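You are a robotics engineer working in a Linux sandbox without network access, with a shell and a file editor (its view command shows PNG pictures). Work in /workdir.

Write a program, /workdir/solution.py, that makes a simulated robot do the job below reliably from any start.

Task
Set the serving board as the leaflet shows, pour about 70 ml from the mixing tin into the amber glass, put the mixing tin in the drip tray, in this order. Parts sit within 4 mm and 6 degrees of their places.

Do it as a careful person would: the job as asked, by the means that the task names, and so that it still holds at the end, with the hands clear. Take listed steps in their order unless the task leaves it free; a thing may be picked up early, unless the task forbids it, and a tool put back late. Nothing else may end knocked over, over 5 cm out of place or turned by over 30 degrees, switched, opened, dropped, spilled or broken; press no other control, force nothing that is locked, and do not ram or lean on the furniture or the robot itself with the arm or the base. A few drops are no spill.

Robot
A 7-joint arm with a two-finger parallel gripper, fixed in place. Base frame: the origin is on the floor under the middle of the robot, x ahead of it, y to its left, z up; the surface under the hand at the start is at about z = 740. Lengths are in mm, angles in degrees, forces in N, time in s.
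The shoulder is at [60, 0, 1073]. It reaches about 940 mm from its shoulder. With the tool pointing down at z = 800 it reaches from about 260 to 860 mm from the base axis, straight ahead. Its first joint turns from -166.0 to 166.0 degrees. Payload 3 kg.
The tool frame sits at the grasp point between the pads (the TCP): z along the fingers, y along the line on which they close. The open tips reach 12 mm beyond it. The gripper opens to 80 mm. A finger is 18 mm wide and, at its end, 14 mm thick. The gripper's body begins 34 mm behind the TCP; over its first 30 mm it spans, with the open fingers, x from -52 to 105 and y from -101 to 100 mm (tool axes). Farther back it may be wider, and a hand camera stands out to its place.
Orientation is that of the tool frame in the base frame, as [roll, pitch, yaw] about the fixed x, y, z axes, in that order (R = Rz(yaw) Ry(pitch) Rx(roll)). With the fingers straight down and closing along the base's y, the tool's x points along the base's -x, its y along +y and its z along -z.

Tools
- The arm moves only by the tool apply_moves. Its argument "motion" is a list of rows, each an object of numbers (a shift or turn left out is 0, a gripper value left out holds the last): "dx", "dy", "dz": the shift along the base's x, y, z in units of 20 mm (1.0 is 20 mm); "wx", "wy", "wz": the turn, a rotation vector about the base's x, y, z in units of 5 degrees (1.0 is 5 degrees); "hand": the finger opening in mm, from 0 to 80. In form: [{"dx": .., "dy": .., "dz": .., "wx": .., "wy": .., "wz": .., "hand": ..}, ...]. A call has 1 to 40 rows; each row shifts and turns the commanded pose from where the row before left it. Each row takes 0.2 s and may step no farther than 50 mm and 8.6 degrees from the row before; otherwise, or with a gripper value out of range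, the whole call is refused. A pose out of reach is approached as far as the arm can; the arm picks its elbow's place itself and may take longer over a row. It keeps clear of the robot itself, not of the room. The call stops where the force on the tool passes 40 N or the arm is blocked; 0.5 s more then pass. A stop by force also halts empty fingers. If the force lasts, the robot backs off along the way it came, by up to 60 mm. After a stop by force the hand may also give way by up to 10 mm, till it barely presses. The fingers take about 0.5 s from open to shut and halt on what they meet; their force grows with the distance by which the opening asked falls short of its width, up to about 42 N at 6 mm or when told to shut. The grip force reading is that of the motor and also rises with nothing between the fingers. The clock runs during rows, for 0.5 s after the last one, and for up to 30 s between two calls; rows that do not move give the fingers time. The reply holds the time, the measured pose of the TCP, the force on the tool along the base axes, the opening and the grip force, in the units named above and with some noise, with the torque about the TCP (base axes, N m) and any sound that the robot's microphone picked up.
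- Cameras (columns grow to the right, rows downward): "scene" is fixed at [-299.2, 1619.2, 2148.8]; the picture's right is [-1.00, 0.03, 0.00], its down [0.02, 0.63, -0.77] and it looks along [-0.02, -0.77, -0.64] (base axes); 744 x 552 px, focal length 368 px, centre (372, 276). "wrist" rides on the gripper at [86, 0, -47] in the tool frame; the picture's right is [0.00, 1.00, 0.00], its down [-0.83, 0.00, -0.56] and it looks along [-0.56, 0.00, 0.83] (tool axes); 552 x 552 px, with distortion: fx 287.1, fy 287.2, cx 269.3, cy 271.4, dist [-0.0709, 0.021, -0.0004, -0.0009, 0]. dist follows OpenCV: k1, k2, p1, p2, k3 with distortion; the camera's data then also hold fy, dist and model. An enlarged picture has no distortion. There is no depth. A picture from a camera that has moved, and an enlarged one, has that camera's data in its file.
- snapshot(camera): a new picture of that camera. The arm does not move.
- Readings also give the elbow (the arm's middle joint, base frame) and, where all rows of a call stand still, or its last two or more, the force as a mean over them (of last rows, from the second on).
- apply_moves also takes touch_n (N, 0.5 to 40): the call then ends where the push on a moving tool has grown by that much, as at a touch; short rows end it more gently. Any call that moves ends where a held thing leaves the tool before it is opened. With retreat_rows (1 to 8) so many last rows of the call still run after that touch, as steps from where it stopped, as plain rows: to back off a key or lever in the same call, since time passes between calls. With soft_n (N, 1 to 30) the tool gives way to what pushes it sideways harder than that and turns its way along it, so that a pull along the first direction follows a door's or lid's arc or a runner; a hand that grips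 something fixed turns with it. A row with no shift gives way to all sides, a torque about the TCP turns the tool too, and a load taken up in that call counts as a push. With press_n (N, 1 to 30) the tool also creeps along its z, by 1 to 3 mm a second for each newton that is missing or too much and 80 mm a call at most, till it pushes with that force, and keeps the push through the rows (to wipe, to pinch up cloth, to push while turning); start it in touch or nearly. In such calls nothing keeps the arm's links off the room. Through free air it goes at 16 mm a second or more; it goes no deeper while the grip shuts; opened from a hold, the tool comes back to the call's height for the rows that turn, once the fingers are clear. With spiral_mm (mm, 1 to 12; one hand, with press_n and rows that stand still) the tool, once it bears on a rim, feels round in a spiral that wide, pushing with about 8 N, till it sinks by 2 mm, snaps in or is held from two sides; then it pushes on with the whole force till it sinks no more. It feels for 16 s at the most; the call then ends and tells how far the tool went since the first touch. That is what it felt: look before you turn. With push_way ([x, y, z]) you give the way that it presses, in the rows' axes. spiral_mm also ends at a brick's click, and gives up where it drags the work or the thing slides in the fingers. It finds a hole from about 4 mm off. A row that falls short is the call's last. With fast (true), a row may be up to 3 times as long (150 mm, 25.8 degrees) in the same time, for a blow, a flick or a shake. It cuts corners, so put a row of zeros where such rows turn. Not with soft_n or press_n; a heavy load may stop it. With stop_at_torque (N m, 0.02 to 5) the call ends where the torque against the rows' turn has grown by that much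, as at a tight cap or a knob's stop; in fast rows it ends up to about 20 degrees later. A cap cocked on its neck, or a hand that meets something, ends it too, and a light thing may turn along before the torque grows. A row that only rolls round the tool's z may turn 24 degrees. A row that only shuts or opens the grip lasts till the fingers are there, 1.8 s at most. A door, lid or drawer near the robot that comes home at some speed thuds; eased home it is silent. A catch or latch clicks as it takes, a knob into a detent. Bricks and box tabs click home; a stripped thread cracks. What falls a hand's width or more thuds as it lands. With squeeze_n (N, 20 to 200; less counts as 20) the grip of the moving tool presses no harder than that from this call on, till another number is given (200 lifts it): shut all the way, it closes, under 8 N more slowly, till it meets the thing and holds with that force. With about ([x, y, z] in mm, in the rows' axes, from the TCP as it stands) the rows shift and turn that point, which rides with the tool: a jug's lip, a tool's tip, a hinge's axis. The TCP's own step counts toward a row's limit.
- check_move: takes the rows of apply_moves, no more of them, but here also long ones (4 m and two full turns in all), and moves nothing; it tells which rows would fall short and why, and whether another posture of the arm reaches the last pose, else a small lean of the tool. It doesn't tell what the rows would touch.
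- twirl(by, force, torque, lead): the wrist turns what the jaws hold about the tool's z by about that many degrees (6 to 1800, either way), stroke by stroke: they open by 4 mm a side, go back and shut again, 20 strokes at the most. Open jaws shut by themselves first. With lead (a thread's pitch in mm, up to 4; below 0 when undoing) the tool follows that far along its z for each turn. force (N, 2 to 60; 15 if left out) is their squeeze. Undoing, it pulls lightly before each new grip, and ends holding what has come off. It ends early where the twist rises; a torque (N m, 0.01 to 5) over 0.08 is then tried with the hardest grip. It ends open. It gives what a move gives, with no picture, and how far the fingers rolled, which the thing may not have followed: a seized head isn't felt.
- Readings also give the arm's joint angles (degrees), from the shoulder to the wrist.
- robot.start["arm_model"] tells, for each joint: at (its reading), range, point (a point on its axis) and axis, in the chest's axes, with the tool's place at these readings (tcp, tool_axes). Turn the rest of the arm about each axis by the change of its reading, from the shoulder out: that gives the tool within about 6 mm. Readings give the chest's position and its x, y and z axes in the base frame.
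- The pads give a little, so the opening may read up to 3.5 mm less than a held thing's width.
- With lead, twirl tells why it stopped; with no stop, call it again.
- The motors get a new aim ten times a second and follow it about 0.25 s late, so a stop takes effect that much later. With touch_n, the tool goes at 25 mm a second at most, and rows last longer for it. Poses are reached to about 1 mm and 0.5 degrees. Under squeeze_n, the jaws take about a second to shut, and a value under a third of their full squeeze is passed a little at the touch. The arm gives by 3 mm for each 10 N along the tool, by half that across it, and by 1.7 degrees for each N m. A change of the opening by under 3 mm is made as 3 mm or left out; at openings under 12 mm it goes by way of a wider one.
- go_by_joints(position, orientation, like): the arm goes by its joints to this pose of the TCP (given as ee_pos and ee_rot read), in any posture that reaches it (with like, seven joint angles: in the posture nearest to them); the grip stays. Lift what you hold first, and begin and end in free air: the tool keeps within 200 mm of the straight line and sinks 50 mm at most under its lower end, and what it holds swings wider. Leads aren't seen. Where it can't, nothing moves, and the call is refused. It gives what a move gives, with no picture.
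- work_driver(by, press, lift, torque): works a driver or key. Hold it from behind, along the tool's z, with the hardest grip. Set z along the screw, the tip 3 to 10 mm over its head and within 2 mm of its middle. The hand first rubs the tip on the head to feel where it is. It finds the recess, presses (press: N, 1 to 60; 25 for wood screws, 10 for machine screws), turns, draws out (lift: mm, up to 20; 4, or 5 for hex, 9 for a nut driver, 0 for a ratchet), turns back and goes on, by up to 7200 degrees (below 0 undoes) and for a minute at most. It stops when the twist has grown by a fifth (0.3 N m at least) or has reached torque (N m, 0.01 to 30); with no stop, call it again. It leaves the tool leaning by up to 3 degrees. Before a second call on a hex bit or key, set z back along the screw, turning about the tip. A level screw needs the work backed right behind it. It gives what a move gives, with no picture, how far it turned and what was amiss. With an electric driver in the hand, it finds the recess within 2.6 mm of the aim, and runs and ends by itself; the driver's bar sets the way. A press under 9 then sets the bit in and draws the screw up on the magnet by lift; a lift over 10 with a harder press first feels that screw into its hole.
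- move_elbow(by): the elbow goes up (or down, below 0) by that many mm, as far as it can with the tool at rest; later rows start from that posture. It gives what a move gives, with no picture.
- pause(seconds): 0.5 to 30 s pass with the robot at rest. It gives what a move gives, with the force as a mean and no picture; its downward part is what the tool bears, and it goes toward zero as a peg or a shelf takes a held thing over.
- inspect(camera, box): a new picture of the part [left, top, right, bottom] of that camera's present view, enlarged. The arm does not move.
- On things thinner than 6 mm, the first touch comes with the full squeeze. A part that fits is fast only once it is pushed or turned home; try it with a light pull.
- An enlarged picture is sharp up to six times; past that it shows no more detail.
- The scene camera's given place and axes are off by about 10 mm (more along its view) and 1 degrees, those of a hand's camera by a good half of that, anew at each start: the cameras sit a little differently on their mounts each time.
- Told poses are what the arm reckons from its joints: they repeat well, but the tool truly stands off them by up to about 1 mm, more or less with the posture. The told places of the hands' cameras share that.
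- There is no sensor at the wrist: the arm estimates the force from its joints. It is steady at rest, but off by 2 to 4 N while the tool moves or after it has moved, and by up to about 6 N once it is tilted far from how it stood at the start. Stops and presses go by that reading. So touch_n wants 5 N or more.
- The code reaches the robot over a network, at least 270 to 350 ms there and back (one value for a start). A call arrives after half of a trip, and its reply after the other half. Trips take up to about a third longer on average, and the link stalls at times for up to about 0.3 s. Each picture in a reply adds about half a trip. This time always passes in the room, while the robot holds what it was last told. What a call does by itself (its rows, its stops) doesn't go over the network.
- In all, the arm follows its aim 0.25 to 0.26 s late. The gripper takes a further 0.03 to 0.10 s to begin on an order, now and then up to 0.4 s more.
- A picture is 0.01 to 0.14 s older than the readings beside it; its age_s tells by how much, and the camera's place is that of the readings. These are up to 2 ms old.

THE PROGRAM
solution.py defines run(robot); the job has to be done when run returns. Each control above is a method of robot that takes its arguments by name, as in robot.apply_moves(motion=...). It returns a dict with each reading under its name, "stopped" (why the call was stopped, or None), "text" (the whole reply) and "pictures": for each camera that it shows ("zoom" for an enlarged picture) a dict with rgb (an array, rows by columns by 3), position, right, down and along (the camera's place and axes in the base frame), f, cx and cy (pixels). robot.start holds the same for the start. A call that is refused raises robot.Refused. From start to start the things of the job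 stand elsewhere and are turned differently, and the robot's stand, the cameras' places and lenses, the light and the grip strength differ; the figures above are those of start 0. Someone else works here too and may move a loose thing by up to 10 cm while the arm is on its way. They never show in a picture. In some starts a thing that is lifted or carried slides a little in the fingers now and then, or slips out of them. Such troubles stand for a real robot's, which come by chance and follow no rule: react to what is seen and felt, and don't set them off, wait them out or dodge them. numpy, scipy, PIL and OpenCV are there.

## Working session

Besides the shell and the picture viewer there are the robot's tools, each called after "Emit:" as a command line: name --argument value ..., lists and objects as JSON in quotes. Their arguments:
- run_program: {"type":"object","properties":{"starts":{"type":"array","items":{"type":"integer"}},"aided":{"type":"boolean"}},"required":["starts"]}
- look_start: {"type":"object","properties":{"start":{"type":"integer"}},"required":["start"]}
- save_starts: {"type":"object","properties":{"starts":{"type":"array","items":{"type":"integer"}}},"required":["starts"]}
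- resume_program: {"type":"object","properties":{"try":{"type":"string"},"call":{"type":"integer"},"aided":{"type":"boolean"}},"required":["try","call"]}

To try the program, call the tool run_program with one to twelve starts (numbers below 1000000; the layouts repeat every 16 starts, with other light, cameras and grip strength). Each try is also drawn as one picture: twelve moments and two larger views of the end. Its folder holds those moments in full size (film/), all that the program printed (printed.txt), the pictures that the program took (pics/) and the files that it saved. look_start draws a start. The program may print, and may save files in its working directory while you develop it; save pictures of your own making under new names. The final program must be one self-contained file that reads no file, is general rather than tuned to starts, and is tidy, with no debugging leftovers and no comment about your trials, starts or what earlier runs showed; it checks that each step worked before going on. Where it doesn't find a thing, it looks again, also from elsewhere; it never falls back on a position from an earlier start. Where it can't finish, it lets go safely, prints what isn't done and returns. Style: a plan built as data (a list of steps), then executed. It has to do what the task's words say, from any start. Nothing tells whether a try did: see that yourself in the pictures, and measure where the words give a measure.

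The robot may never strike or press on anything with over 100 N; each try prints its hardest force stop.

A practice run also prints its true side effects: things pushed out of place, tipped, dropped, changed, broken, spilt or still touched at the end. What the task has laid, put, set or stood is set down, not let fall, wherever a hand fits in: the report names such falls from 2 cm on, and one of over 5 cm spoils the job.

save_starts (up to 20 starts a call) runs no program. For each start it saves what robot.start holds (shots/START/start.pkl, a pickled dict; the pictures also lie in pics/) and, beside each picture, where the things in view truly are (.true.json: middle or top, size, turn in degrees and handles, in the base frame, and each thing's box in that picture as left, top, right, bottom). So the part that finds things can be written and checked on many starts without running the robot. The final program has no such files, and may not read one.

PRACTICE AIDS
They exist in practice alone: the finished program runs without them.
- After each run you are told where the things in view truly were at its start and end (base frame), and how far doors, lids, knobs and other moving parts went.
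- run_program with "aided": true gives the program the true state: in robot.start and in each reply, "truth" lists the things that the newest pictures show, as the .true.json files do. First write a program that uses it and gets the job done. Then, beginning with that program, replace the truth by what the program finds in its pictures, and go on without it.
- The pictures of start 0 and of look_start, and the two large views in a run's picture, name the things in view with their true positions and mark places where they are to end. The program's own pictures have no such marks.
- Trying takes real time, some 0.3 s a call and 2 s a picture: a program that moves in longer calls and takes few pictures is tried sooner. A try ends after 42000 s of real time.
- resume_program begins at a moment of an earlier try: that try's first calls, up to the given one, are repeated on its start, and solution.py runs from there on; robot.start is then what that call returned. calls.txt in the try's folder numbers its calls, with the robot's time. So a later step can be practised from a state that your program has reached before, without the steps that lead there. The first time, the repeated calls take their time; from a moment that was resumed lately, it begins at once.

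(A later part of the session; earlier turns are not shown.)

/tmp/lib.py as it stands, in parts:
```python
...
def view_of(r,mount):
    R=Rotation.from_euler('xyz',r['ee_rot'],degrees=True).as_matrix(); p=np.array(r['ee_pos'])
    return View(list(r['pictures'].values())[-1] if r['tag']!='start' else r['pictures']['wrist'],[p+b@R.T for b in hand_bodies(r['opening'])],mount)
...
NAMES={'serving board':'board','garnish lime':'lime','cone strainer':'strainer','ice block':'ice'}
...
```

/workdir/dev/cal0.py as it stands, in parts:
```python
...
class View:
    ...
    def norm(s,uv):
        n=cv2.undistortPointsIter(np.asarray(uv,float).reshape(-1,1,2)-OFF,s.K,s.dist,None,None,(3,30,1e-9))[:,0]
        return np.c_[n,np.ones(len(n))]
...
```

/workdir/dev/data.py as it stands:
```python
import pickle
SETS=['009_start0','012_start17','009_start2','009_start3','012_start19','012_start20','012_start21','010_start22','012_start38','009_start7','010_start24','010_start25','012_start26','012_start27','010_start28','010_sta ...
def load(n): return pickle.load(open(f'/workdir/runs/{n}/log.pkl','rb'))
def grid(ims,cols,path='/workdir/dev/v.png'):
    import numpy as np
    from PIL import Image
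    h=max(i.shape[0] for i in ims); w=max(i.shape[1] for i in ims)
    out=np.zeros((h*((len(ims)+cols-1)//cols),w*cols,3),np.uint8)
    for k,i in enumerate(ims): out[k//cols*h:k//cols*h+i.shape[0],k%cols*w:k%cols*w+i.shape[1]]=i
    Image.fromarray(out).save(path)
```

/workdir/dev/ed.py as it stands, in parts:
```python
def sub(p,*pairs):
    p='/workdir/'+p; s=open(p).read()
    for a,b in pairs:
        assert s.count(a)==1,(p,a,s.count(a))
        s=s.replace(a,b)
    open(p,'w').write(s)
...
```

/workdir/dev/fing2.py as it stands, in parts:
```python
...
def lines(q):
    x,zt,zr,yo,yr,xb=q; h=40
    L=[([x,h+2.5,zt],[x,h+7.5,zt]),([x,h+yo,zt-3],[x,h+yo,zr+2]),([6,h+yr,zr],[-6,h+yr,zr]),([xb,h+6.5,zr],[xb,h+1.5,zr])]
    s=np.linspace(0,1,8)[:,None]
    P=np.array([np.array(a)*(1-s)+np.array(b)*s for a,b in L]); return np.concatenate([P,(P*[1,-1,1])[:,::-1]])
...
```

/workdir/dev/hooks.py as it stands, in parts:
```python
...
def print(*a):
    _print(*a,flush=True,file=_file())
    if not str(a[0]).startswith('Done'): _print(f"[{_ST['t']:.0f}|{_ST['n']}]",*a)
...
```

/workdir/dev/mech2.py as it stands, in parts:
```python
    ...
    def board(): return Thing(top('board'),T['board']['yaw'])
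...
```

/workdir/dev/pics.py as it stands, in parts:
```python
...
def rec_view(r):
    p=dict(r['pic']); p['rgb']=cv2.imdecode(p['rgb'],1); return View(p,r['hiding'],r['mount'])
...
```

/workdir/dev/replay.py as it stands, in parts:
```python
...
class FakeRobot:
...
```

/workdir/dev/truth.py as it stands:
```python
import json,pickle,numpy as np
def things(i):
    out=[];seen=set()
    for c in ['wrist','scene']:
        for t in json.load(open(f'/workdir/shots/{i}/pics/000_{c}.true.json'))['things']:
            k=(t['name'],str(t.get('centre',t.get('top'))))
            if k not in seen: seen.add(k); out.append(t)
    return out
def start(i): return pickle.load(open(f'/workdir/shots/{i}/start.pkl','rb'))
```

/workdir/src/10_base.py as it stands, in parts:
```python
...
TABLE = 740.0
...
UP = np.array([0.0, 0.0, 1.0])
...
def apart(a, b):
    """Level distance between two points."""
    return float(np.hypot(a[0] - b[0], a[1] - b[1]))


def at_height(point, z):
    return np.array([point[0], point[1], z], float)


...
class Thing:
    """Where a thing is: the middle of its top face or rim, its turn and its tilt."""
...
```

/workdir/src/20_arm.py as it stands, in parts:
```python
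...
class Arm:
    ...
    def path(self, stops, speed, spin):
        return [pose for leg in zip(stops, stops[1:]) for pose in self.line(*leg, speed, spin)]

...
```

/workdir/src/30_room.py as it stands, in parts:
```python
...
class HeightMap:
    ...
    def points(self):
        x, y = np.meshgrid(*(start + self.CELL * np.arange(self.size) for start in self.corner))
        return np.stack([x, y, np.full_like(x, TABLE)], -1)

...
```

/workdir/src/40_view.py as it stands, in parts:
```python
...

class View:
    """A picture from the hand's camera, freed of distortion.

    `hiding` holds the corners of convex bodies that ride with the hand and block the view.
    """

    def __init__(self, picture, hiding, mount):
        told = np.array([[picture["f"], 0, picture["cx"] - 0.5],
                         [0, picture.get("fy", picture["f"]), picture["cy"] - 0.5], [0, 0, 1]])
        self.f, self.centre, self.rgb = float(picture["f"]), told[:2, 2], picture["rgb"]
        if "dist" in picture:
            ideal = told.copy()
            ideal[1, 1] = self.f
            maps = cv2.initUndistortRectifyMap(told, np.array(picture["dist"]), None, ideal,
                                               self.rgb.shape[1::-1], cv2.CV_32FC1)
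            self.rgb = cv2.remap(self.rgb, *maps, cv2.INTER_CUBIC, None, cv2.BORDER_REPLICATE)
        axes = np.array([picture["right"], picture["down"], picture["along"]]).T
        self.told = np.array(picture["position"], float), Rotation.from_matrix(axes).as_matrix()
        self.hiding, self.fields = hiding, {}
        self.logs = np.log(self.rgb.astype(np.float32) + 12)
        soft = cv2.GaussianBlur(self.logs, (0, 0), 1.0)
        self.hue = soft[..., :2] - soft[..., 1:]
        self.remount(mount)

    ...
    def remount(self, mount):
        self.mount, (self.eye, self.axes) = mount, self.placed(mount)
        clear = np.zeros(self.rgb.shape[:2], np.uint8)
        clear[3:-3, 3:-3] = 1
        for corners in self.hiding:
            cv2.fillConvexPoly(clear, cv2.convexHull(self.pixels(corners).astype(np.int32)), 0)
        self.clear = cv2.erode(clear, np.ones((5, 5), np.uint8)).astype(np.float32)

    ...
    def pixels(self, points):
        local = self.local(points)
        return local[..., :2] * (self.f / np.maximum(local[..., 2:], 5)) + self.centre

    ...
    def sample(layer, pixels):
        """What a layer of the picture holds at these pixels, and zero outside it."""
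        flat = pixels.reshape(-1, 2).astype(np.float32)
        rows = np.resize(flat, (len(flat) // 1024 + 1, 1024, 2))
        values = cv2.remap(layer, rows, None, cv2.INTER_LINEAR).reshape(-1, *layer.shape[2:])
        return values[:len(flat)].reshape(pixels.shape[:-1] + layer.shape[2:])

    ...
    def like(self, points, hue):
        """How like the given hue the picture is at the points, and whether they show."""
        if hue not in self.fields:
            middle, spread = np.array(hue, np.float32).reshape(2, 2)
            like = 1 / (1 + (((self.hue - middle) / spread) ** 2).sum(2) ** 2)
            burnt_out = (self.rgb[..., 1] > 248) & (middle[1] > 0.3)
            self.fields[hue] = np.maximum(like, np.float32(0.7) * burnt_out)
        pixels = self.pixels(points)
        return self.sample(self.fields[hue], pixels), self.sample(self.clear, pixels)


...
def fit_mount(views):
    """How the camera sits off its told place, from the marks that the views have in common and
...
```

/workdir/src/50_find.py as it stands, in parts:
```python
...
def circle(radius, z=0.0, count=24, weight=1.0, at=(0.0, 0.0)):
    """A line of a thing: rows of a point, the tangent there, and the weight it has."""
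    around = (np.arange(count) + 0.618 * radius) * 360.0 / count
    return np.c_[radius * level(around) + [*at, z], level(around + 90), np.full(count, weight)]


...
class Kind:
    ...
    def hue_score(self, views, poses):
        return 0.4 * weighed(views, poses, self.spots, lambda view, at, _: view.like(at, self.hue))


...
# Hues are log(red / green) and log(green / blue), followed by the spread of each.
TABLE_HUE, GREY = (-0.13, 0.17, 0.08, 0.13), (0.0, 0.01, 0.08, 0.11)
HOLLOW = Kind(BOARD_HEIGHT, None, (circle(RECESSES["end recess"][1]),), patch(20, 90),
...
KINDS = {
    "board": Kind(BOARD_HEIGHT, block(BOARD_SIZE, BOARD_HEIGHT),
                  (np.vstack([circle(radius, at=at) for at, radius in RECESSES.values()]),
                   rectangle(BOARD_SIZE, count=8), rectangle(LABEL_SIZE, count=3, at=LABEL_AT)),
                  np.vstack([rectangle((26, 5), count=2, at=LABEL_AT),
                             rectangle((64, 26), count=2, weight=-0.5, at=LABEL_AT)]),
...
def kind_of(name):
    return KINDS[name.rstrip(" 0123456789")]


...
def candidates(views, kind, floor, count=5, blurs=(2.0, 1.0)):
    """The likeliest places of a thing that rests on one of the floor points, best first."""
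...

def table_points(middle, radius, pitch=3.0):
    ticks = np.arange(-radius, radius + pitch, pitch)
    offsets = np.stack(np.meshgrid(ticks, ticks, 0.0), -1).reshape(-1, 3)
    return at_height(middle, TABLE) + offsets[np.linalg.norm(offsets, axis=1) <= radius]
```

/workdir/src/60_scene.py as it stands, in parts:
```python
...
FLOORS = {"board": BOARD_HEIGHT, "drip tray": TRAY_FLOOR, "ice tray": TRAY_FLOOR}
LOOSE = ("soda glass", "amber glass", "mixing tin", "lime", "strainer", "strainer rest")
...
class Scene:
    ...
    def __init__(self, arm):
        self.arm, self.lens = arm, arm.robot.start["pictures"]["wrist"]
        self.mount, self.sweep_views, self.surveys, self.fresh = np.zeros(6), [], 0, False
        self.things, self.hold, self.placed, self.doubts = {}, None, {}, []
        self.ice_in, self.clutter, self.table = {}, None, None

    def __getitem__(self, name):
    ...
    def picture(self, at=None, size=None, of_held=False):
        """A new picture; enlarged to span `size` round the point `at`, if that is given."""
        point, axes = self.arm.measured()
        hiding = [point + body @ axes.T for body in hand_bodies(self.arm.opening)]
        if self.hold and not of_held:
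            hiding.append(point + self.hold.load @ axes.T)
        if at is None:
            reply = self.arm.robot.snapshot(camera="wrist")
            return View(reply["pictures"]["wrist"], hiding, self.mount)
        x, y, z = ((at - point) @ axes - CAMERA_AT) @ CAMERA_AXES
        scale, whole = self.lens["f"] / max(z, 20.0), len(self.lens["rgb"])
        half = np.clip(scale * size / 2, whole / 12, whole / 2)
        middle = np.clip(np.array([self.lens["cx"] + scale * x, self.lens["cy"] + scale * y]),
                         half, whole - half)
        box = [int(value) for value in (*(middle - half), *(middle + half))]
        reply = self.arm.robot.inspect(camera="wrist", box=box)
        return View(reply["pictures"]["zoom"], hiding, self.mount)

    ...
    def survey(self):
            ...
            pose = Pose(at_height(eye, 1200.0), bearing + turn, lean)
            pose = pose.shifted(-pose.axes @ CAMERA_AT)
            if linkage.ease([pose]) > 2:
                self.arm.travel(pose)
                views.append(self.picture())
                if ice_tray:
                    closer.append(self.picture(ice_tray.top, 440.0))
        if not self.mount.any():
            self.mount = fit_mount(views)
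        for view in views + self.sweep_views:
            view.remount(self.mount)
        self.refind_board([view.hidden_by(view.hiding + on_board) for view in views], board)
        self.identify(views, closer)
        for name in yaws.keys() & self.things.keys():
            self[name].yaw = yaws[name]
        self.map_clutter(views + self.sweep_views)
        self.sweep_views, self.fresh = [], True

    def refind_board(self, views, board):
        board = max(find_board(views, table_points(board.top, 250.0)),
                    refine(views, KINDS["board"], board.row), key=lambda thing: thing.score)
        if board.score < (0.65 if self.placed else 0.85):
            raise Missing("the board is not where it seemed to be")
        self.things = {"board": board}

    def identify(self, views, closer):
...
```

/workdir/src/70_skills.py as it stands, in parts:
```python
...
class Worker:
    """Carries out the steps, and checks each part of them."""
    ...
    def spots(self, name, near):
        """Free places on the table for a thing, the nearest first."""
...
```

```bash
cd /workdir && cat dev/hooks.py dev/replay.py dev/collect2.py dev/pics.py; ls runs | tail -40; df -h /workdir | tail -1
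```

```text
# ---- practice hooks ----
import pickle as _pk, time as _tm, traceback as _tb
_NAMES={'serving board':'board','garnish lime':'lime','cone strainer':'strainer'}
_LOG=[]; _ST={'truth':[], 't':0, 'tag':'', 'n':0}
np.set_printoptions(precision=1,suppress=True,linewidth=200)
def _true(name,near):
    base=name.rstrip(' 0123456789'); c=[t for t in _ST['truth'] if _NAMES.get(t['name'],t['name'])==base and 'centre' in t]
    return min(c,key=lambda t:np.linalg.norm(np.array(t['centre'])-near)) if c else None
def _cmp(name,thing):
    mid=kind_of(name).middle(thing); t=_true(name,mid)
    return '' if t is None else f" err {mid-t['centre']} yaw {wrap(thing.yaw-t['yaw'],90):.0f} tilt {t['tilt']}"
_F=None; _print=print
def _file():
    global _F
    _F=_F or open('trace.txt','w'); return _F
def _say(*a): _print(f"   [{_ST['t']:.0f}|{_ST['n']}]",*a,flush=True,file=_file())
def print(*a):
    _print(*a,flush=True,file=_file())
    if not str(a[0]).startswith('Done'): _print(f"[{_ST['t']:.0f}|{_ST['n']}]",*a)
class _Proxy:
    def __init__(s,r): s.r=r; s.start=r.start; s.Refused=r.Refused
    def __getattr__(s,k):
        f=getattr(s.r,k)
        def g(**kw):
            r=f(**kw); _ST['n']+=1; _ST['truth']=r.get('truth',_ST['truth']); _ST['t']=r.get('t',_ST['t']); _ST['last']=r
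            if k=='go_by_joints': _say('joints',np.round(_ST.get('j',[0]*7)),np.round(r['joint angles']),np.round(np.subtract(r['ee_pos'],kw['position']),1))
            _ST['j']=r.get('joint angles',_ST.get('j'))
            if r.get('stopped'): _say('stopped:',r['stopped'][8:60],r.get('contact_force'),r.get('ee_pos'))
            if r.get('sound'): _say('sound',r['sound'])
            return r
        return g
def _wrap(cls,name,after=None,before=None):
    f=getattr(cls,name)
    def g(self,*a,**k):
        old=_ST['tag']; _ST['tag']=name if name!='picture' else old
        if before: before(self,*a,**k)
        try: r=f(self,*a,**k)
        finally: _ST['tag']=old
        if after: after(self,r,*a,**k)
        return r
    setattr(cls,name,g)
def _pic(s,v,*a,**k):
    p=dict(list(_ST['last']['pictures'].values())[-1]); p['rgb']=cv2.imencode('.jpg',p['rgb'],[cv2.IMWRITE_JPEG_QUALITY,97,cv2.IMWRITE_JPEG_SAMPLING_FACTOR,cv2.IMWRITE_JPEG_SAMPLING_FACTOR_444])[1]
    _LOG.append(dict(tag=_ST['tag'],n=_ST['n'],t=_ST['t'],pic=p,hiding=v.hiding,mount=s.mount,truth=_ST['truth'],reading={k:x for k,x in s.arm.reading.items() if k not in('pictures','truth')},
        things={k:t.row for k,t in s.things.items()},hold=s.hold and (s.hold.name,s.hold.lean,s.hold.offset.copy(),s.held().row)))
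_wrap(Scene,'picture',_pic)
_wrap(Scene,'survey',lambda s,r:_say('survey mount',s.mount,{k[:3]+k[-2:]:round(t.score,2) for k,t in s.things.items()}))
_wrap(Scene,'examine',lambda s,r,n:_say('examine',n,f'{s[n].score:.2f}',s[n].row,_cmp(n,s[n])))
_wrap(Scene,'confirm',lambda s,r,n,v,**k:_say('confirm',n,f'{r.score:.2f}',r.row,_cmp(n,r)))
_wrap(Scene,'check_hold',lambda s,r:_say('hold',r,s.hold.offset,round(s.hold.lean,1),'op',s.arm.opening,s.arm.reading['gripper_force'],'top',s.held().top,_cmp(s.hold.name,s.held())))
_wrap(Scene,'check_neighbours')
_wrap(Worker,'take',before=lambda w,h,p:_say('take',h.name,h.offset,'lean',round(p.lean),'turn',round(w.planner.turn(p)),'lie',h.lie))
_wrap(Worker,'volume_in_tin',lambda w,r:_say('volume',round(r,1)))
_wrap(Worker,'tip',before=lambda w,h,s,v,k:_say('tip turn',round(wrap(h-w.arm.linkage.bearing(w.scene['strainer'].top))),s,round(tilt_keeping(v),1),round(tilt_keeping(k),1)))
_wrap(Worker,'put')
_wrap(Arm,'pinch',lambda a,r,o:_say('pinch',a.opening,a.reading['gripper_force']))
def _ice(w,r,step):
    g=_true(step.onto,w.scene[step.onto].top); b=w.scene['board']
    if g: _say('ice',[(list(np.round((np.array(t['centre'])-g['centre'])@turned(b.yaw,0.).T,1).tolist()),round(wrap(t['yaw']-b.yaw,90)),t['tilt']) for t in _ST['truth'] if t['name']=='ice block' and apart(t['centre'],g['centre'])<25])
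_wrap(Worker,'right_ice',_ice); _wrap(Worker,'drop')
def _stack(s,n,g,h):
    tg=_true(n,g.top)
    if not tg: return ''
    c=sorted([t for t in _ST['truth'] if t['name']=='ice block' and apart(t['centre'],tg['centre'])<25 and abs(t['centre'][2]-tg['centre'][2])<60],key=lambda t:t['centre'][2])
    return ' true '+' '.join('%.0f,%.0f/%.0f'%(*(np.subtract(t['centre'],tg['centre'])@turned(h,0.).T)[:2],wrap(t['yaw']-h,90)) for t in c)
def _tb_(s,r,n):
    h=s['board'].yaw; _say('block down',f'{r.score:.2f}','%.1f,%.1f/%.0f'%(*(r.top@turned(h,0.).T)[:2],wrap(r.yaw-h,90))+_stack(s,n,s[n],h))
_wrap(Scene,'top_block',_tb_)
_wrap(Scene,'ice_ahead',lambda s,r:_say('block held %.1f'%r+_stack(s,s.hold.name,s.held(),s.arm.pose.heading)))
_wrap(Worker,'jerk',before=lambda w,p,s:_say('jerk %.1f'%s))
_wrap(Worker,'rock',before=lambda w,p,n:_say('rock',n,'turn %.0f'%w.planner.turn(p)))
_wrap(Worker,'let_go',before=lambda w:_say('release',w.scene.held().top,_cmp(w.scene.hold.name,w.scene.held()),'j',np.round(w.arm.reading['joint angles'][:3])))
PLAN=[replace(s,skill=getattr(Worker,s.skill.__name__)) for s in PLAN]
_wrap(Worker,'__init__',lambda w,r,robot:_ST.update(w=w))
_run=run
def _side_views(w):
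    G=w.scene['amber glass'].top; K=w.arm.linkage; _ST['tag']='glass side'; n=0
    for da in (180,130,230,90,270):
        hd=K.bearing(G)+da; p=Pose(G+UP*110+250*level(hd)-tool_axes(hd,-20.)@CAMERA_AT,hd,-20.)
        if n<3 and K.ease([p,p.raised_to(1050)])>3: w.arm.travel(p); w.scene.picture(G-UP*85,130.); n+=1
    w.rise()
def run(robot):
    global PLAN
    PLAN=[s for i,s in enumerate(PLAN) if i in STEPS]
    try:
        _run(_Proxy(robot))
        if 16 in STEPS and not _ST['w'].scene.hold and 'amber glass' in _ST['w'].scene.things: _side_views(_ST['w'])
    except Exception: _tb.print_exc(); print(_tb.format_exc())
    finally: _pk.dump(_LOG,open('log.pkl','wb'))
import sys; sys.path.insert(0,'/workdir/dev')
from pics import *
import pickle
class FakeRobot:
    Refused=RuntimeError
    def __init__(s,n):
        k=int(n.split('start')[1])%16; s.start=pickle.load(open(f'/workdir/shots/{k}/start.pkl','rb'))
def scene_at(n,call):
    log=[r for r in load(n) if r['n']<=call]; w=Worker(FakeRobot(n)); s=w.scene; r=log[-1]
    s.things={k:thing_of(v) for k,v in r['things'].items()}; s.mount=r['mount']
    last=max(i for i,x in enumerate(log) if x['tag']=='survey'); first=last
    while first and log[first-1]['tag']=='survey': first-=1
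    views=[]
    for x in log[first:last+1]:
        if 'dist' in x['pic']: x=dict(x,mount=s.mount); views.append(rec_view(x))
    now=s.things; nxt=[x for x in load(n) if x['n']>log[last]['n'] and 'board' in x['things']]
    s.things={k:thing_of(v) for k,v in nxt[0]['things'].items()} if nxt else now
    s.map_clutter(views); s.things=now
    w.arm.reading=r['reading']; w.arm.aim=w.arm.measured()
    if r['hold']: s.hold=Hold(*r['hold'][:3])
    return w
def show_room(s,*without,file='/workdir/dev/v.png'):
    h=s.room(*without).heights; im=cv2.applyColorMap(np.clip((h-735)*1.5,0,255).astype(np.uint8),cv2.COLORMAP_JET); im[h==0]=40; im[(h==0)&s.table]=90
    cv2.imwrite(file,cv2.resize(im[::-1],None,fx=1.3,fy=1.3,interpolation=cv2.INTER_NEAREST))
def _collect(robot):
    w=Worker(robot); s=w.scene; arm=w.arm
    try: s.survey()
    except Trouble as e: print('survey',e); return
    T={}
    for r in _LOG:
        for t in r['truth']:
            if 'centre' in t: T[_NAMES.get(t['name'],t['name'])]=t
    rng=np.random.default_rng(int(_tm.time()*1000)%2**31)
    for name in ('strainer','strainer','strainer rest','lime','soda glass','amber glass','mixing tin','ice block'):
        t=T.get(name)
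        if not t: continue
        c=np.array(t['centre']); peak=c[2]+kind_of(name).height/2+8*(t['tilt']>5); z=max(peak+60,905)
        poses=[Pose(at_height(c,0),rng.uniform(0,360),rng.choice([0.,10.,20.,30.,-10.])) for _ in range(40)]
        poses=[p.raised_to(peak+max(45,105-(p.axes@CAMERA_AT)[2])) for p in poses]
        ok=[p for p,r in zip(poses,rate_poses(arm.linkage,s.room(),poses,80.)) if r>10]
        if not ok: continue
        arm.travel(min(ok[:4],key=lambda p:abs(wrap(p.heading-arm.pose.heading))),speed=350.,spin=42.)
        _ST['tag']='close '+name; s.picture(at_height(c,peak),125.); _ST['tag']=''
_run=_collect
import sys; sys.path.insert(0,'/workdir/dev')
from lib import *
def rec_view(r):
    p=dict(r['pic']); p['rgb']=cv2.imdecode(p['rgb'],1); return View(p,r['hiding'],r['mount'])
def draw(v,thing,kind,col):
    im=v.rgb
    for u in v.pixels(thing.points(np.vstack(kind.lines)[:,:3])): cv2.circle(im,(int(round(u[0]*4)),int(round(u[1]*4))),6,col,-1,cv2.LINE_AA,2)
def thing_of(row): return Thing(np.array(row[:3]),row[3],row[4])
if __name__=='__main__':
    ims=[]
    for a in sys.argv[1:]:
        n,ns=a.split(':'); log=load(n)
        for r in log:
            if str(r['n']) in ns.split(',') or r['tag'] in ns.split(','):
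                v=rec_view(r); v.rgb=v.rgb.copy(); v.rgb[v.clear==0]//=2
                if r['hold'] and r['tag']=='check_hold': draw(v,thing_of(r['hold'][3]),kind_of(r['hold'][0]),(255,0,255))
                im=cv2.resize(v.rgb,(400,400),interpolation=cv2.INTER_AREA); cv2.putText(im,f"{n[4:]} {r['n']} {r['tag']}",(4,14),0,.5,(0,255,255)); ims.append(im)
    grid(ims[:16],4); print(len(ims))
030_start44
030_start45
030_start46
030_start47
031_start46
032_start46
033_start41
034_start46
035_start41
036_start41
037_start41
038_start44
039_start0
039_start2
039_start26
039_start4
039_start45
039_start5
039_start7
039_start8
040_start48
040_start49
040_start50
040_start51
040_start53
040_start55
040_start56
040_start57
040_start58
040_start60
040_start61
040_start63
041_start64
041_start71
041_start74
041_start78
041_start87
041_start88
041_start90
041_start94
/dev/vda        252G  8.1G   74G  10% /
```

```bash
cd /workdir && cat dev/lib.py dev/ed.py; ls runs | sed 's/_start.*//' | uniq -c | tr '\n' ' '; ls runs/*/log.pkl | wc -l; ls dev
```

```text
import glob,sys,pickle,time
for f in sorted(glob.glob('/workdir/src/*.py')): exec(compile(open(f).read(),f,'exec'))
import truth
from PIL import Image
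np.set_printoptions(precision=1,suppress=True,linewidth=220)
from data import *
import os
def view_of(r,mount):
    R=Rotation.from_euler('xyz',r['ee_rot'],degrees=True).as_matrix(); p=np.array(r['ee_pos'])
    return View(list(r['pictures'].values())[-1] if r['tag']!='start' else r['pictures']['wrist'],[p+b@R.T for b in hand_bodies(r['opening'])],mount)
def mount_of(n,log):
    f=f'/workdir/runs/{n}/mount.npy'
    if not os.path.exists(f): np.save(f,fit_mount([view_of(r,np.zeros(6)) for r in log if r['tag']=='survey']))
    return np.load(f)
NAMES={'serving board':'board','garnish lime':'lime','cone strainer':'strainer','ice block':'ice'}
def truth_of(log,upto=None):
    T={};ice=[]
    for r in log[:upto]:
        I=[t for t in r['truth'] if t['name']=='ice block']
        if len(I)>=len(ice): ice=I
        for t in r['truth']:
            if 'centre' in t: T[NAMES.get(t['name'],t['name'])]=t
            elif 'top' in t and 'drip tray' not in T: T['drip tray']=dict(centre=[*t['top'][:2],746.],size=[110,110,12],yaw=t['yaw'],tilt=0,foot_top_z=[740,752])
    return T,ice
def top_of(t): return at_height(t['centre'],t['foot_top_z'][1])
def sub(p,*pairs):
    p='/workdir/'+p; s=open(p).read()
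    for a,b in pairs:
        assert s.count(a)==1,(p,a,s.count(a))
        s=s.replace(a,b)
    open(p,'w').write(s)
def between(p,a,b,new):
    p='/workdir/'+p; s=open(p).read(); i=s.index(a); j=s.index(b,i) if b else len(s)
    open(p,'w').write(s[:i]+new+s[j:])
      1 002       1 003       1 004       1 005       1 006       1 007       1 008       4 009      12 010       2 011       8 012       4 013       4 014       4 015       3 016       6 017       3 018       3 019       4 020       1 021       1 022       2 023       4 024       1 025       2 026       1 027       1 028       4 029      10 030       1 031       1 032       1 033       1 034       1 035       1 036       1 037       1 038       8 039      12 040       8 041 87
armmodel.py
big.py
cal0.py
cal1.py
cams.py
carve_test.py
cat.py
collect.py
collect2.py
data.py
drop1.py
drop2.py
drop3.py
dropshow.py
dropshow2.py
dropshow3.py
ed.py
exam.py
find2.py
find3.py
find_test.py
fing.pkl
fing0.py
fing1.py
fing2.py
fing3.py
force_ice.py
glassvol.py
hand.py
held1.py
held2.py
held3.py
held4.py
held5.py
held6.py
held7.py
held8.py
held9.py
hold0.py
hold1.py
hold2.py
hooks.py
ice0.py
ice1.py
ice2.py
ice3.py
ice4.py
ice5.py
ice6.py
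ice7.py
ice8.py
ice_eval.py
inhand.py
lev3.py
lib.py
m0.png
m1.png
m2.png
m3.png
meas.py
meas2.py
mech.py
mech2.py
mech3.py
mk.sh
model.py
mont.py
phase.py
pics.py
plan_test.py
replay.py
rim.py
rock0.py
shake0.py
show.py
slide0.py
slide1.py
slideshow.py
t1.py
truth.py
v.png
v1.png
v2.png
v3.png
vol1.py
```

```bash
cd /workdir && cat dev/data.py dev/find3.py; python - <<'E'
import sys; sys.path.insert(0,'dev')
from pics import *
for d in sorted(glob.glob('runs/*/log.pkl')):
    n=d.split('/')[1]
    try: L=load(n)
    except Exception as e: print(n,'ERR',e); continue
    s=[r for r in L if r['tag']=='survey']
    if s: print(n,len(s),'pic' in s[0],len(s[0]['truth']),end=' | ')
E
```

```text
import pickle
SETS=['009_start0','012_start17','009_start2','009_start3','012_start19','012_start20','012_start21','010_start22','012_start38','009_start7','010_start24','010_start25','012_start26','012_start27','010_start28','010_start29','010_start30','012_start31']
def load(n): return pickle.load(open(f'/workdir/runs/{n}/log.pkl','rb'))
def grid(ims,cols,path='/workdir/dev/v.png'):
    import numpy as np
    from PIL import Image
    h=max(i.shape[0] for i in ims); w=max(i.shape[1] for i in ims)
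    out=np.zeros((h*((len(ims)+cols-1)//cols),w*cols,3),np.uint8)
    for k,i in enumerate(ims): out[k//cols*h:k//cols*h+i.shape[0],k%cols*w:k%cols*w+i.shape[1]]=i
    Image.fromarray(out).save(path)
import sys; sys.path.insert(0,'/workdir/dev')
from lib import *
from find2 import floor_of
KS=['soda glass','amber glass','mixing tin','lime','strainer','strainer rest','ice block']
def one(n):
    log=load(n); m=mount_of(n,log); T,ice=truth_of(log,11); rows=[]
    for r in log:
        if not r['tag'].endswith(('far','near')): continue
        name,where=r['tag'].rsplit(' ',1); v=view_of(r,m); k='ice block' if name=='ice' else name
        ts=[t for t in r['truth'] if NAMES.get(t['name'],t['name'])==name]
        if not ts: rows.append((n,k,where,'notruth')); continue
        t=min(ts,key=lambda t:apart(t['centre'],r['ee_pos']))
        res={}
        for q in KS:
            t0=time.time(); c=candidates([v],KINDS[q],floor_of(T,np.array(t['centre'])+[3,-2,0],26,1.5),3,(1.0,.5))[0]
            res[q]=(c.score,c.points([0,0,-KINDS[q].height/2])[:2]-t['centre'][:2],wrap(c.yaw-t['yaw'],90),c.tilt,t['tilt'],time.time()-t0)
        c=candidates([v],KINDS[k],floor_of(T,np.array(t['centre'])+60*level(np.random.rand()*360),20,1.5),3,(1.0,.5))[0]
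        rows.append((n,k,where,res,c.score))
    return rows
if __name__=='__main__':
    from multiprocessing import Pool
    cv2.setNumThreads(1)
    with Pool(2) as p: R=sum(p.map(one,SETS),[])
    print([r for r in R if r[3]=='notruth']); R=[r for r in R if r[3]!='notruth']
    np.set_printoptions(precision=2)
    for k in KS:
        for w in ('far','near'):
            S=[r for r in R if r[1]==k and r[2]==w]
            if not S: continue
            sc=np.array([r[3][k][0] for r in S]); e=np.array([np.hypot(*r[3][k][1]) for r in S])
            print(k,w,len(S),'score',np.sort(sc)[[0,1,len(S)//2,-1]],'err',np.sort(e)[[len(S)//2,-2,-1]],'yaw',np.abs([r[3][k][2] for r in S]).max().round(1) if k=='ice block' else '','beside',np.sort([r[4] for r in S])[-2:],'t',round(S[0][3][k][5],2))
            print('     others there:',{q[:4]+q[-2:]:round(max(r[3][q][0] for r in S),2) for q in KS if q!=k})
    for r in R:
        if r[1]=='strainer': print(r[0],r[2],f"{r[3]['strainer'][0]:.2f} rest {r[3]['strainer rest'][0]:.2f}",r[3]['strainer'][1],r[3]['strainer'][3:5])Traceback (most recent call last):
  File "<stdin>", line 7, in <module>
KeyError: 'tag'
```

```bash
cd /workdir && cat > dev/surv.py <<'E'
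"""Survey cases: (name, views, closer, truth, placed)"""
import sys; sys.path.insert(0,'/workdir/dev')
from pics import *
from replay import FakeRobot
def truths(recs):
    T={};ice=[]
    for r in recs:
        I=[t for t in r['truth'] if t['name']=='ice block']
        if len(I)>=len(ice): ice=I
        for t in r['truth']:
            if t['name']=='ice block': continue
            if 'centre' in t: T[NAMES.get(t['name'],t['name'])]=t
            elif 'top' in t and 'drip tray' not in T: T['drip tray']=dict(centre=[*t['top'][:2],746.],size=[110,110,12],yaw=t['yaw'],tilt=0,foot_top_z=[740,752])
    return T,ice
def first_survey(n):
    f=f'/workdir/dev/cache/{n}.pkl'
    if os.path.exists(f): return pickle.load(open(f,'rb'))
    log=load(n); out=None
    if log and isinstance(log[0],dict) and 'tag' in log[0]:
        S=[]
        for r in log:
            if r['tag']=='survey': S.append(r)
            elif S: break
        if S and 'pic' in S[0]:
            S=[r for r in S if 'dist' in r['pic']][-7:]
            S=[r for r in S if r['reading']['ee_pos'][2]<1225 or True]
            out=[dict(pic=r['pic'],hiding=r['hiding'],truth=r['truth'],mount=np.zeros(6)) for r in S]
        elif S:
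            out=[]
            for r in S:
                v=view_of(r,np.zeros(6)); p=dict(list(r['pictures'].values())[-1]); p['rgb']=cv2.imencode('.png',p['rgb'])[1]
                out.append(dict(pic=p,hiding=v.hiding,truth=r['truth'],mount=np.zeros(6)))
    if out and out[0]['truth']:
        try:
            m=fit_mount([rec_view(r) for r in out])
            for r in out: r['mount']=m
        except Trouble: out=None
    else: out=None
    pickle.dump(out,open(f,'wb')); return out
def names():
    seen={}
    for d in sorted(glob.glob('/workdir/runs/*/log.pkl')):
        n=d.split('/')[3]
        if int(n[:3])>=9: seen.setdefault(int(n.split('start')[1]),[]).append(n)
    return seen
def all_cases():
    out=[]
    for k,ns in sorted(names().items()):
        for n in ns[::-1]:
            if first_survey(n): out.append(n); break
    return out
if __name__=='__main__':
    os.makedirs('/workdir/dev/cache',exist_ok=True); c=all_cases(); print(len(c),c)
E
time python dev/surv.py
```

```text
48 ['039_start0', '017_start1', '039_start2', '017_start3', '039_start4', '039_start5', '029_start6', '039_start7', '039_start8', '012_start17', '012_start19', '012_start20', '017_start21', '010_start22', '010_start24', '010_start25', '039_start26', '017_start27', '010_start28', '010_start29', '010_start30', '012_start31', '030_start34', '030_start36', '012_start38', '030_start40', '030_start41', '030_start42', '030_start43', '030_start44', '039_start45', '030_start46', '030_start47', '040_start49', '040_start55', '040_start57', '040_start58', '040_start60', '040_start61', '040_start63', '041_start64', '041_start71', '041_start74', '041_start78', '041_start87', '041_start88', '041_start90', '041_start94']
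real	1m9.751s
user	1m46.473s
sys	0m4.127s
```

```bash
cd /workdir && cat > dev/surv2.py <<'E'
from surv import *
def true_thing(name,t):
    k=kind_of(name)
    if name in FLOORS: return Thing(at_height(t['centre'],TABLE+k.height),t['yaw'])
    return Thing(at_height(t['centre'],t['foot_top_z'][1]),t['yaw'])
def one(n):
    S=first_survey(n); V=[rec_view(r) for r in S]; T,ice=truths(S); row={}
    fl=table_points(T['board']['centre'],480.)
    for name in ('ice tray','drip tray','strainer','strainer rest','mixing tin','soda glass','amber glass','lime'):
        t=T.get(name)
        if not t or t['tilt']>5: continue
        k=KINDS[name]; th=true_thing(name,t); p=th.points(k.spots[k.spots[:,6]>0,:3])
        h=np.vstack([v.sample(v.hue,v.pixels(p))[v.sample(v.clear,v.pixels(p))>0] for v in V])
        hs=k.hue_score(V,th.row[None])[0]
        rank=(k.hue_score(V,np.c_[fl+k.height*UP,np.zeros((len(fl),2))])>hs).sum() if name in('ice tray','drip tray') else 0
        row[name]=(*np.median(h,0),hs,rank)
    bare=np.vstack([v.sample(v.hue,v.pixels(fl[::30]))[v.sample(v.like(fl[:1],TABLE_HUE) and v.fields[TABLE_HUE],v.pixels(fl[::30]))>.2] for v in V])
    row['table']=(*np.median(bare,0),0,0)
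    return n,row
if __name__=='__main__':
    from multiprocessing import Pool
    cv2.setNumThreads(1)
    with Pool(2) as p: R=p.map(one,all_cases())
    pickle.dump(R,open('/workdir/dev/cache/hues.pkl','wb'))
    for n,row in R: print(n[4:].ljust(8),' | '.join('%5.2f %5.2f %4.2f %5d'%row[k] if k in row else ' '*22 for k in('table','ice tray','strainer','strainer rest','mixing tin')))
    for k in R[0][1]:
        a=np.array([row[k] for n,row in R if k in row]); print(k,np.round(np.percentile(a,[0,50,100],axis=0).T,2).tolist())
E
cd dev && time python surv2.py
```

```text
start0   -0.13  0.11 0.00     0 |  0.01  0.01 0.36   174 |                        |  0.05  0.03 0.29     0 |  0.04  0.06 0.29     0
start1   -0.13  0.12 0.00     0 | -0.01 -0.00 0.37    70 |  0.00 -0.00 0.38     0 |  0.04  0.04 0.32     0 |  0.04  0.08 0.28     0
start2   -0.11  0.16 0.00     0 |  0.03  0.04 0.36   168 |  0.03  0.03 0.34     0 |  0.06  0.08 0.19     0 |  0.06  0.10 0.24     0
start3   -0.14  0.11 0.00     0 | -0.02  0.01 0.37    28 | -0.00 -0.00 0.37     0 |  0.05  0.06 0.22     0 |  0.03  0.11 0.29     0
start4   -0.10  0.18 0.00     0 |  0.04  0.06 0.31   222 |  0.05  0.06 0.28     0 |  0.08  0.11 0.09     0 |  0.08  0.15 0.20     0
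start5   -0.09  0.16 0.00     0 |  0.04  0.04 0.32   175 |  0.05  0.04 0.29     0 |  0.08  0.09 0.12     0 |  0.09  0.13 0.20     0
start6   -0.18  0.10 0.00     0 | -0.06 -0.02 0.27    39 | -0.05 -0.01 0.27     0 | -0.01  0.03 0.35     0 | -0.01  0.03 0.30     0
start7   -0.14  0.13 0.00     0 | -0.02  0.00 0.37    72 |                        |  0.04  0.05 0.28     0 |  0.03  0.07 0.33     0
start8   -0.13  0.17 0.00     0 | -0.01  0.05 0.35   194 | -0.00  0.05 0.38     0 |  0.03  0.10 0.19     0 |  0.03  0.13 0.30     0
start17  -0.16  0.09 0.00     0 | -0.04 -0.03 0.31     1 | -0.03 -0.04 0.31     0 |  0.01  0.01 0.35     0 |  0.00  0.07 0.27     0
start19  -0.14  0.11 0.00     0 | -0.01  0.01 0.37    12 |  0.00 -0.00 0.37     0 |  0.04  0.04 0.26     0 |  0.03  0.10 0.30     0
start20  -0.13  0.13 0.00     0 | -0.00  0.01 0.39    67 |  0.01  0.01 0.39     0 |  0.04  0.06 0.28     0 |  0.04  0.10 0.28     0
start21  -0.15  0.13 0.00     0 | -0.03  0.01 0.36   118 | -0.02  0.00 0.37     0 |  0.02  0.06 0.35     0 |  0.02  0.12 0.30     0
start22  -0.14  0.11 0.00     0 | -0.00 -0.01 0.38     3 | -0.00 -0.01 0.33     0 |  0.04  0.03 0.31     0 |  0.03  0.04 0.35     0
start24  -0.14  0.12 0.00     0 | -0.01 -0.00 0.37    26 | -0.01  0.01 0.39     0 |  0.04  0.05 0.32     0 |  0.02  0.07 0.31     0
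start25  -0.14  0.15 0.00     0 | -0.00  0.05 0.35   193 | -0.01  0.03 0.38     0 |  0.02  0.08 0.31     0 |  0.03  0.11 0.29     0
start26  -0.15  0.14 0.00     0 | -0.02  0.00 0.35   114 | -0.01  0.01 0.39     0 |  0.03  0.07 0.28     0 |  0.03  0.11 0.29     0
start27  -0.11  0.15 0.00     0 |  0.03  0.02 0.35   159 |  0.03  0.05 0.33     0 |  0.07  0.07 0.17     0 |  0.06  0.09 0.28     0
start28  -0.12  0.10 0.00     0 | -0.00 -0.02 0.37     0 |  0.01 -0.01 0.38     0 |  0.05  0.03 0.30     0 |  0.04  0.10 0.29     0
start29  -0.11  0.13 0.00     0 |  0.01  0.03 0.37   142 |  0.02  0.01 0.34     0 |  0.06  0.05 0.25     0 |  0.05  0.09 0.26     0
start30  -0.17  0.09 0.00     0 | -0.04 -0.02 0.33     0 |                        |  0.01  0.09 0.28     0 | -0.00  0.04 0.28     0
start31  -0.14  0.12 0.00     0 | -0.02  0.03 0.38   114 | -0.00  0.01 0.39     0 |  0.03  0.05 0.33     0 |  0.03  0.11 0.31     0
start34  -0.17  0.11 0.00     0 | -0.05  0.00 0.33   146 | -0.04 -0.01 0.30     0 | -0.01  0.03 0.37     0 |  0.01  0.07 0.25     0
start36  -0.14  0.13 0.00     0 | -0.02  0.01 0.37    13 | -0.01  0.00 0.39     0 |  0.02  0.06 0.32     0 |  0.03  0.11 0.28     0
start38  -0.14  0.14 0.00     0 | -0.02  0.01 0.38   151 | -0.00  0.02 0.33     0 |  0.03  0.07 0.29     0 |  0.02  0.07 0.35     0
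start40  -0.16  0.11 0.00     0 | -0.05 -0.02 0.30   106 | -0.03 -0.01 0.36     0 |  0.02  0.03 0.35     0 | -0.00  0.05 0.31     0
start41  -0.17  0.05 0.00     0 | -0.04 -0.04 0.30    11 | -0.05 -0.08 0.18     0 | -0.01 -0.02 0.36     0 | -0.00  0.01 0.25     0
start42  -0.14  0.12 0.00     0 | -0.02 -0.00 0.35    83 | -0.01  0.00 0.39     0 |  0.04  0.06 0.29     0 |  0.03  0.07 0.32     0
start43  -0.14  0.14 0.00     0 | -0.02  0.00 0.36   161 | -0.00  0.03 0.38     0 |  0.03  0.06 0.30     0 |  0.02  0.06 0.32     0
start44  -0.13  0.15 0.00     0 | -0.01  0.02 0.38   101 |  0.01  0.03 0.38     0 |  0.04  0.07 0.25     0 |  0.04  0.13 0.27     0
start45  -0.17  0.08 0.00     0 | -0.05 -0.03 0.25   135 | -0.05 -0.04 0.25     0 | -0.01  0.01 0.36     0 | -0.01  0.04 0.25     0
start46  -0.12  0.13 0.00     0 |  0.00  0.01 0.38   164 |                        |  0.06  0.12 0.10     0 |  0.05  0.09 0.28     0
start47  -0.13  0.10 0.00     0 | -0.01  0.00 0.38    11 |  0.00 -0.02 0.37     0 |  0.04  0.02 0.32     0 |  0.04  0.08 0.31     0
start49  -0.11  0.15 0.00     0 |  0.01  0.03 0.37   135 |  0.02  0.04 0.36     0 |  0.05  0.08 0.23     0 |  0.05  0.12 0.24     0
start55  -0.07  0.19 0.00     0 |  0.06  0.05 0.24   365 |                        |  0.10  0.11 0.05     0 |  0.09  0.12 0.17     0
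start57  -0.12  0.16 0.00     0 |  0.02  0.06 0.33   299 |  0.01  0.04 0.38     0 |  0.04  0.09 0.25     0 |  0.04  0.12 0.30     0
start58  -0.15  0.09 0.00     0 | -0.02 -0.04 0.32     3 | -0.02 -0.04 0.36     0 |  0.03  0.01 0.33     0 |  0.02  0.04 0.30     0
start60  -0.14  0.18 0.00     0 | -0.01  0.05 0.34   203 | -0.00  0.06 0.35     0 |  0.02  0.11 0.19     0 |  0.03  0.15 0.29     0
start61  -0.14  0.13 0.00     0 | -0.03  0.00 0.35   214 | -0.02  0.00 0.33     0 |  0.02  0.06 0.32     0 |  0.03  0.09 0.29     0
start63  -0.12  0.11 0.00     0 | -0.00  0.01 0.38    51 |  0.01 -0.00 0.37     0 |  0.05  0.03 0.31     0 |  0.04  0.10 0.31     0
start64  -0.11  0.17 0.00     0 |  0.03  0.05 0.32   433 |                        |  0.06  0.09 0.15     0 |  0.06  0.12 0.25     0
start71  -0.14  0.13 0.00     0 | -0.01 -0.00 0.37    43 |                        |  0.04  0.05 0.30     0 |  0.03  0.07 0.31     0
start74  -0.13  0.09 0.00     0 |  0.00 -0.03 0.34    17 | -0.00 -0.03 0.37     0 |  0.05  0.02 0.27     0 |  0.04  0.06 0.29     0
start78  -0.20  0.08 0.00     0 | -0.08 -0.05 0.15  6245 |                        | -0.02  0.06 0.32     0 | -0.03  0.02 0.14     0
start87  -0.14  0.12 0.00     0 | -0.01 -0.01 0.37     0 |                        |  0.04  0.05 0.28     0 |  0.03  0.05 0.32     0
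start88  -0.16  0.11 0.00     0 | -0.03 -0.02 0.33     0 | -0.04 -0.01 0.35     0 |  0.02  0.02 0.35     0 | -0.00  0.03 0.28     0
start90  -0.13  0.11 0.00     0 | -0.01 -0.02 0.35    45 | -0.00 -0.01 0.39     0 |  0.05  0.03 0.28     0 |  0.04  0.05 0.31     0
start94  -0.13  0.15 0.00     0 | -0.01  0.02 0.37   170 |                        |  0.06  0.12 0.10     0 |  0.04  0.10 0.26     0
ice tray [[-0.08, -0.01, 0.06], [-0.05, 0.0, 0.06], [0.15, 0.36, 0.39], [0.0, 110.0, 6245.0]]
drip tray [[0.82, 0.91, 0.96], [-0.01, 0.06, 0.12], [0.26, 0.38, 0.4], [0.0, 19.5, 73.0]]
strainer rest [[-0.02, 0.04, 0.1], [-0.02, 0.06, 0.12], [0.05, 0.29, 0.37], [0.0, 0.0, 0.0]]
mixing tin [[-0.03, 0.03, 0.09], [0.01, 0.09, 0.15], [0.14, 0.29, 0.35], [0.0, 0.0, 0.0]]
soda glass [[-0.14, -0.07, -0.01], [0.02, 0.1, 0.17], [0.17, 0.28, 0.32], [0.0, 0.0, 0.0]]
amber glass [[0.31, 0.4, 0.47], [0.62, 0.7, 0.83], [0.25, 0.31, 0.34], [0.0, 0.0, 0.0]]
lime [[-0.08, -0.02, 0.02], [0.12, 0.42, 0.58], [0.19, 0.31, 0.38], [0.0, 0.0, 0.0]]
table [[-0.2, -0.14, -0.07], [0.05, 0.13, 0.19], [0.0, 0.0, 0.0], [0.0, 0.0, 0.0]]
real	0m37.986s
user	1m9.745s
sys	0m4.063s
```

```bash
cd /workdir && rm -rf src_v2 && cp -r src src_v2 && python - <<'E'
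import sys; sys.path.insert(0,'dev')
from ed import *
sub('src/40_view.py',
('''class View:
    """A picture from the hand's camera, freed of distortion.

    `hiding` holds the corners of convex bodies that ride with the hand and block the view.
    """

    def __init__(self, picture, hiding, mount):''','''class View:
    """A picture from the hand's camera, freed of distortion.

    `hiding` holds the corners of convex bodies that ride with the hand and block the view, and
    `cast` is what the light and the camera add to every hue.
    """

    def __init__(self, picture, hiding, mount, cast=(0.0, 0.0)):'''),
("self.hiding, self.fields = hiding, {}","self.hiding, self.cast, self.fields = hiding, cast, {}"),
('''        if hue not in self.fields:
            middle, spread = np.array(hue, np.float32).reshape(2, 2)
''','''        hue = (*np.add(hue[:2], self.cast), *hue[2:])
        if hue not in self.fields:
            middle, spread = np.array(hue, np.float32).reshape(2, 2)
'''))
sub('src/50_find.py',
("TABLE_HUE, GREY = (-0.13, 0.17, 0.08, 0.13), (0.0, 0.01, 0.08, 0.11)","TABLE_HUE, GREY = (-0.135, 0.13, 0.08, 0.11), (0.0, 0.01, 0.08, 0.11)"),
('''def table_points(''','''def colour_cast(views, floor):
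    """By how much the commonest hue at the floor points lies off the table's own."""
    hues = np.vstack([view.sample(view.hue, view.pixels(floor))
                      [view.sample(view.clear, view.pixels(floor)) > 0] for view in views])
    offs, cast = hues - TABLE_HUE[:2], np.zeros(2)
    for reach in (0.16, 0.12, 0.08, 0.05):
        near = np.linalg.norm(offs - cast, axis=1) < reach
        cast = np.median(offs[near], 0) if near.any() else cast
    return cast


def table_points('''))
sub('src/60_scene.py',
('''        self.ice_in, self.clutter, self.table = {}, None, None
''','''        self.cast, self.ice_in, self.clutter, self.table = np.zeros(2), {}, None, None
'''),
('''return View(reply["pictures"]["wrist"], hiding, self.mount)''','''return View(reply["pictures"]["wrist"], hiding, self.mount, self.cast)'''),
('''return View(reply["pictures"]["zoom"], hiding, self.mount)''','''return View(reply["pictures"]["zoom"], hiding, self.mount, self.cast)'''),
('''            self.mount = fit_mount(views)
        for view in views + self.sweep_views:
            view.remount(self.mount)
''','''            self.mount = fit_mount(views)
        self.cast = colour_cast(views, table_points(board.top, 300.0))
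        for view in views + self.sweep_views:
            view.cast = self.cast
            view.remount(self.mount)
'''))
E
cat > dev/surv3.py <<'E'
from surv import *
def one(n):
    S=first_survey(n); V=[rec_view(r) for r in S]; T,ice=truths(S)
    w=Worker(FakeRobot(n)); s=w.scene; b=T['board']; t0=time.time()
    s.cast=colour_cast(V,table_points(b['centre'],300.))
    for v in V: v.cast=s.cast
    s.refind_board(V,Thing(at_height(b['centre'],764.),b['yaw']))
    try: s.identify(V,[])
    except Trouble as e: return n,s.cast,str(e),{}
    out=[]; sc={}
    for name in ('board','drip tray','ice tray',*LOOSE):
        t=T.get(name); th=s.things.get(name)
        if th is None: out.append(f'{name} MISSING'); continue
        sc[name]=th.score
        if t is None: out.append(f'{name} no truth'); continue
        e=apart(kind_of(name).middle(th),t['centre'])
        if e>(9 if t['tilt']>5 else 4) or abs(th.tilt-t['tilt'])>12: out.append(f"{name} off {e:.0f} s{th.score:.2f} tilt {th.tilt:.0f}/{t['tilt']}")
    B=[th for k,th in s.things.items() if k.startswith('ice b')]
    good=[min(apart(th.top,t['centre']) for t in ice)<5 for th in B]
    if sum(good)<6: out.append(f'ice {sum(good)}/{len(B)}/{len(ice)}')
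    sc['ice']=min([th.score for th in B] or [0])
    if T.get('strainer',{}).get('tilt',0)>5: sc['toppled']=sc.pop('strainer',0)
    return n,s.cast,f'{time.time()-t0:.0f}s '+'; '.join(out),sc
if __name__=='__main__':
    from multiprocessing import Pool
    cv2.setNumThreads(1); np.set_printoptions(precision=2)
    with Pool(2) as p: R=p.map(one,sys.argv[1:] or all_cases(),1)
    for n,c,o,sc in R:
        if len(o)>4 or 'toppled' in sc: print(n,c,o,round(sc.get('toppled',0),2) or '')
    for k in sorted({k for r in R for k in r[3]}): print(k,np.sort([r[3][k] for r in R if k in r[3]])[[0,1,2,-1]] if len(R)>10 else '')
E
cd dev && time python surv3.py
```

```text
039_start0 [ 0.   -0.02] 15s  0.84
039_start7 [-0.    0.02] 16s  1.06
012_start20 [0. 0.] 13s drip tray off 5 s1.00 tilt 0/0 
010_start30 [-0.04 -0.04] 15s  0.9
030_start46 [ 0.01 -0.  ] 15s  0.89
040_start49 [0.02 0.03] 15s drip tray off 4 s1.24 tilt 0/0 
040_start55 [0.08 0.07] 15s  1.07
041_start64 [0.03 0.05] 16s  0.76
041_start71 [-0.    0.02] 15s  1.04
041_start78 [-0.07 -0.06] 15s strainer off 16 s0.72 tilt 28/52 0.72
041_start87 [-0.    0.01] 16s drip tray off 4 s1.04 tilt 0/0 1.05
041_start94 [0.01 0.03] 15s  0.91
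amber glass [0.96 0.97 0.99 1.16]
board [1.01 1.04 1.06 1.32]
drip tray [0.98 0.99 1.   1.32]
ice [0.52 0.52 0.53 0.73]
ice tray [1.08 1.1  1.11 1.25]
lime [1.15 1.19 1.2  1.42]
mixing tin [1.   1.   1.01 1.23]
soda glass [0.81 0.83 0.84 1.08]
strainer [1.1  1.1  1.1  1.29]
strainer rest [0.99 1.03 1.04 1.35]
toppled [0.72 0.76 0.84 1.07]
real	5m41.012s
user	11m15.672s
sys	0m1.164s
```

```bash
cd /workdir/dev && cat > surv4.py <<'E'
from surv import *
ims=[]
for n in sys.argv[1:]:
    S=first_survey(n); V=[rec_view(r) for r in S]; T,ice=truths(S); t=T['strainer']; k=KINDS['strainer']
    cast=colour_cast(V,table_points(T['board']['centre'],300.))
    for v in V: v.cast=cast
    fl=table_points(t['centre'],30.,2.); fl[:,2]=t['foot_top_z'][0]
    c=candidates(V,k,fl,4)
    print(n,t,[ (x.row.round(),round(x.score,2),k.hue_score(V,x.row[None]).round(2)) for x in c[:3]])
    for v in V:
        u=v.pixels(np.array(t['centre'],float)); im=v.rgb.copy(); v.rgb=im
        h=40; M=np.array([[2.5,0,100-2.5*u[0]],[0,2.5,100-2.5*u[1]]]); im=cv2.warpAffine(im,M,(200,200),flags=cv2.INTER_CUBIC)
        for p in v.pixels(c[0].points(k.lines[0][:,:3])): cv2.circle(im,tuple(int(x) for x in M@[*p,1]),1,(255,0,255),-1)
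        ims.append(im)
    ims+=[ims[-1]*0]*(7-len(V))
grid(ims,7)
E
python surv4.py 041_start78 041_start64 039_start0 030_start46 041_start94
```

```text
041_start78 {'name': 'cone strainer', 'centre': [385.0, 294.0, 758.0], 'size': [59.0, 58.0, 45.0], 'yaw': -61.0, 'tilt': 52, 'foot_top_z': [716.0, 800.0]} [(array([391., 288., 763.,  22.,  16.]), 0.78, array([0.3], dtype=float32))]
041_start64 {'name': 'cone strainer', 'centre': [481.0, -72.0, 758.0], 'size': [59.0, 58.0, 45.0], 'yaw': 8.0, 'tilt': 52, 'foot_top_z': [713.0, 803.0]} [(array([487., -78., 764.,  40.,  10.]), 0.61, array([0.2], dtype=float32)), (array([475., -90., 751., -44.,  51.]), 0.56, array([0.2], dtype=float32))]
039_start0 {'name': 'cone strainer', 'centre': [482.0, -71.0, 758.0], 'size': [59.0, 58.0, 45.0], 'yaw': 7.0, 'tilt': 51, 'foot_top_z': [712.0, 804.0]} [(array([488., -79., 763.,  19.,  16.]), 0.67, array([0.2], dtype=float32)), (array([477., -90., 752., -40.,  52.]), 0.46, array([0.2], dtype=float32))]
030_start46 {'name': 'cone strainer', 'centre': [385.0, 294.0, 758.0], 'size': [59.0, 58.0, 45.0], 'yaw': -61.0, 'tilt': 52, 'foot_top_z': [716.0, 800.0]} [(array([390., 289., 769., 132.,  14.]), 0.74, array([0.3], dtype=float32))]
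041_start94 {'name': 'cone strainer', 'centre': [385.0, 294.0, 758.0], 'size': [59.0, 58.0, 45.0], 'yaw': -61.0, 'tilt': 52, 'foot_top_z': [716.0, 800.0]} [(array([390., 289., 769., 110.,  10.]), 0.75, array([0.3], dtype=float32)), (array([404., 276., 745., -37.,  49.]), 0.62, array([0.3], dtype=float32))]
```

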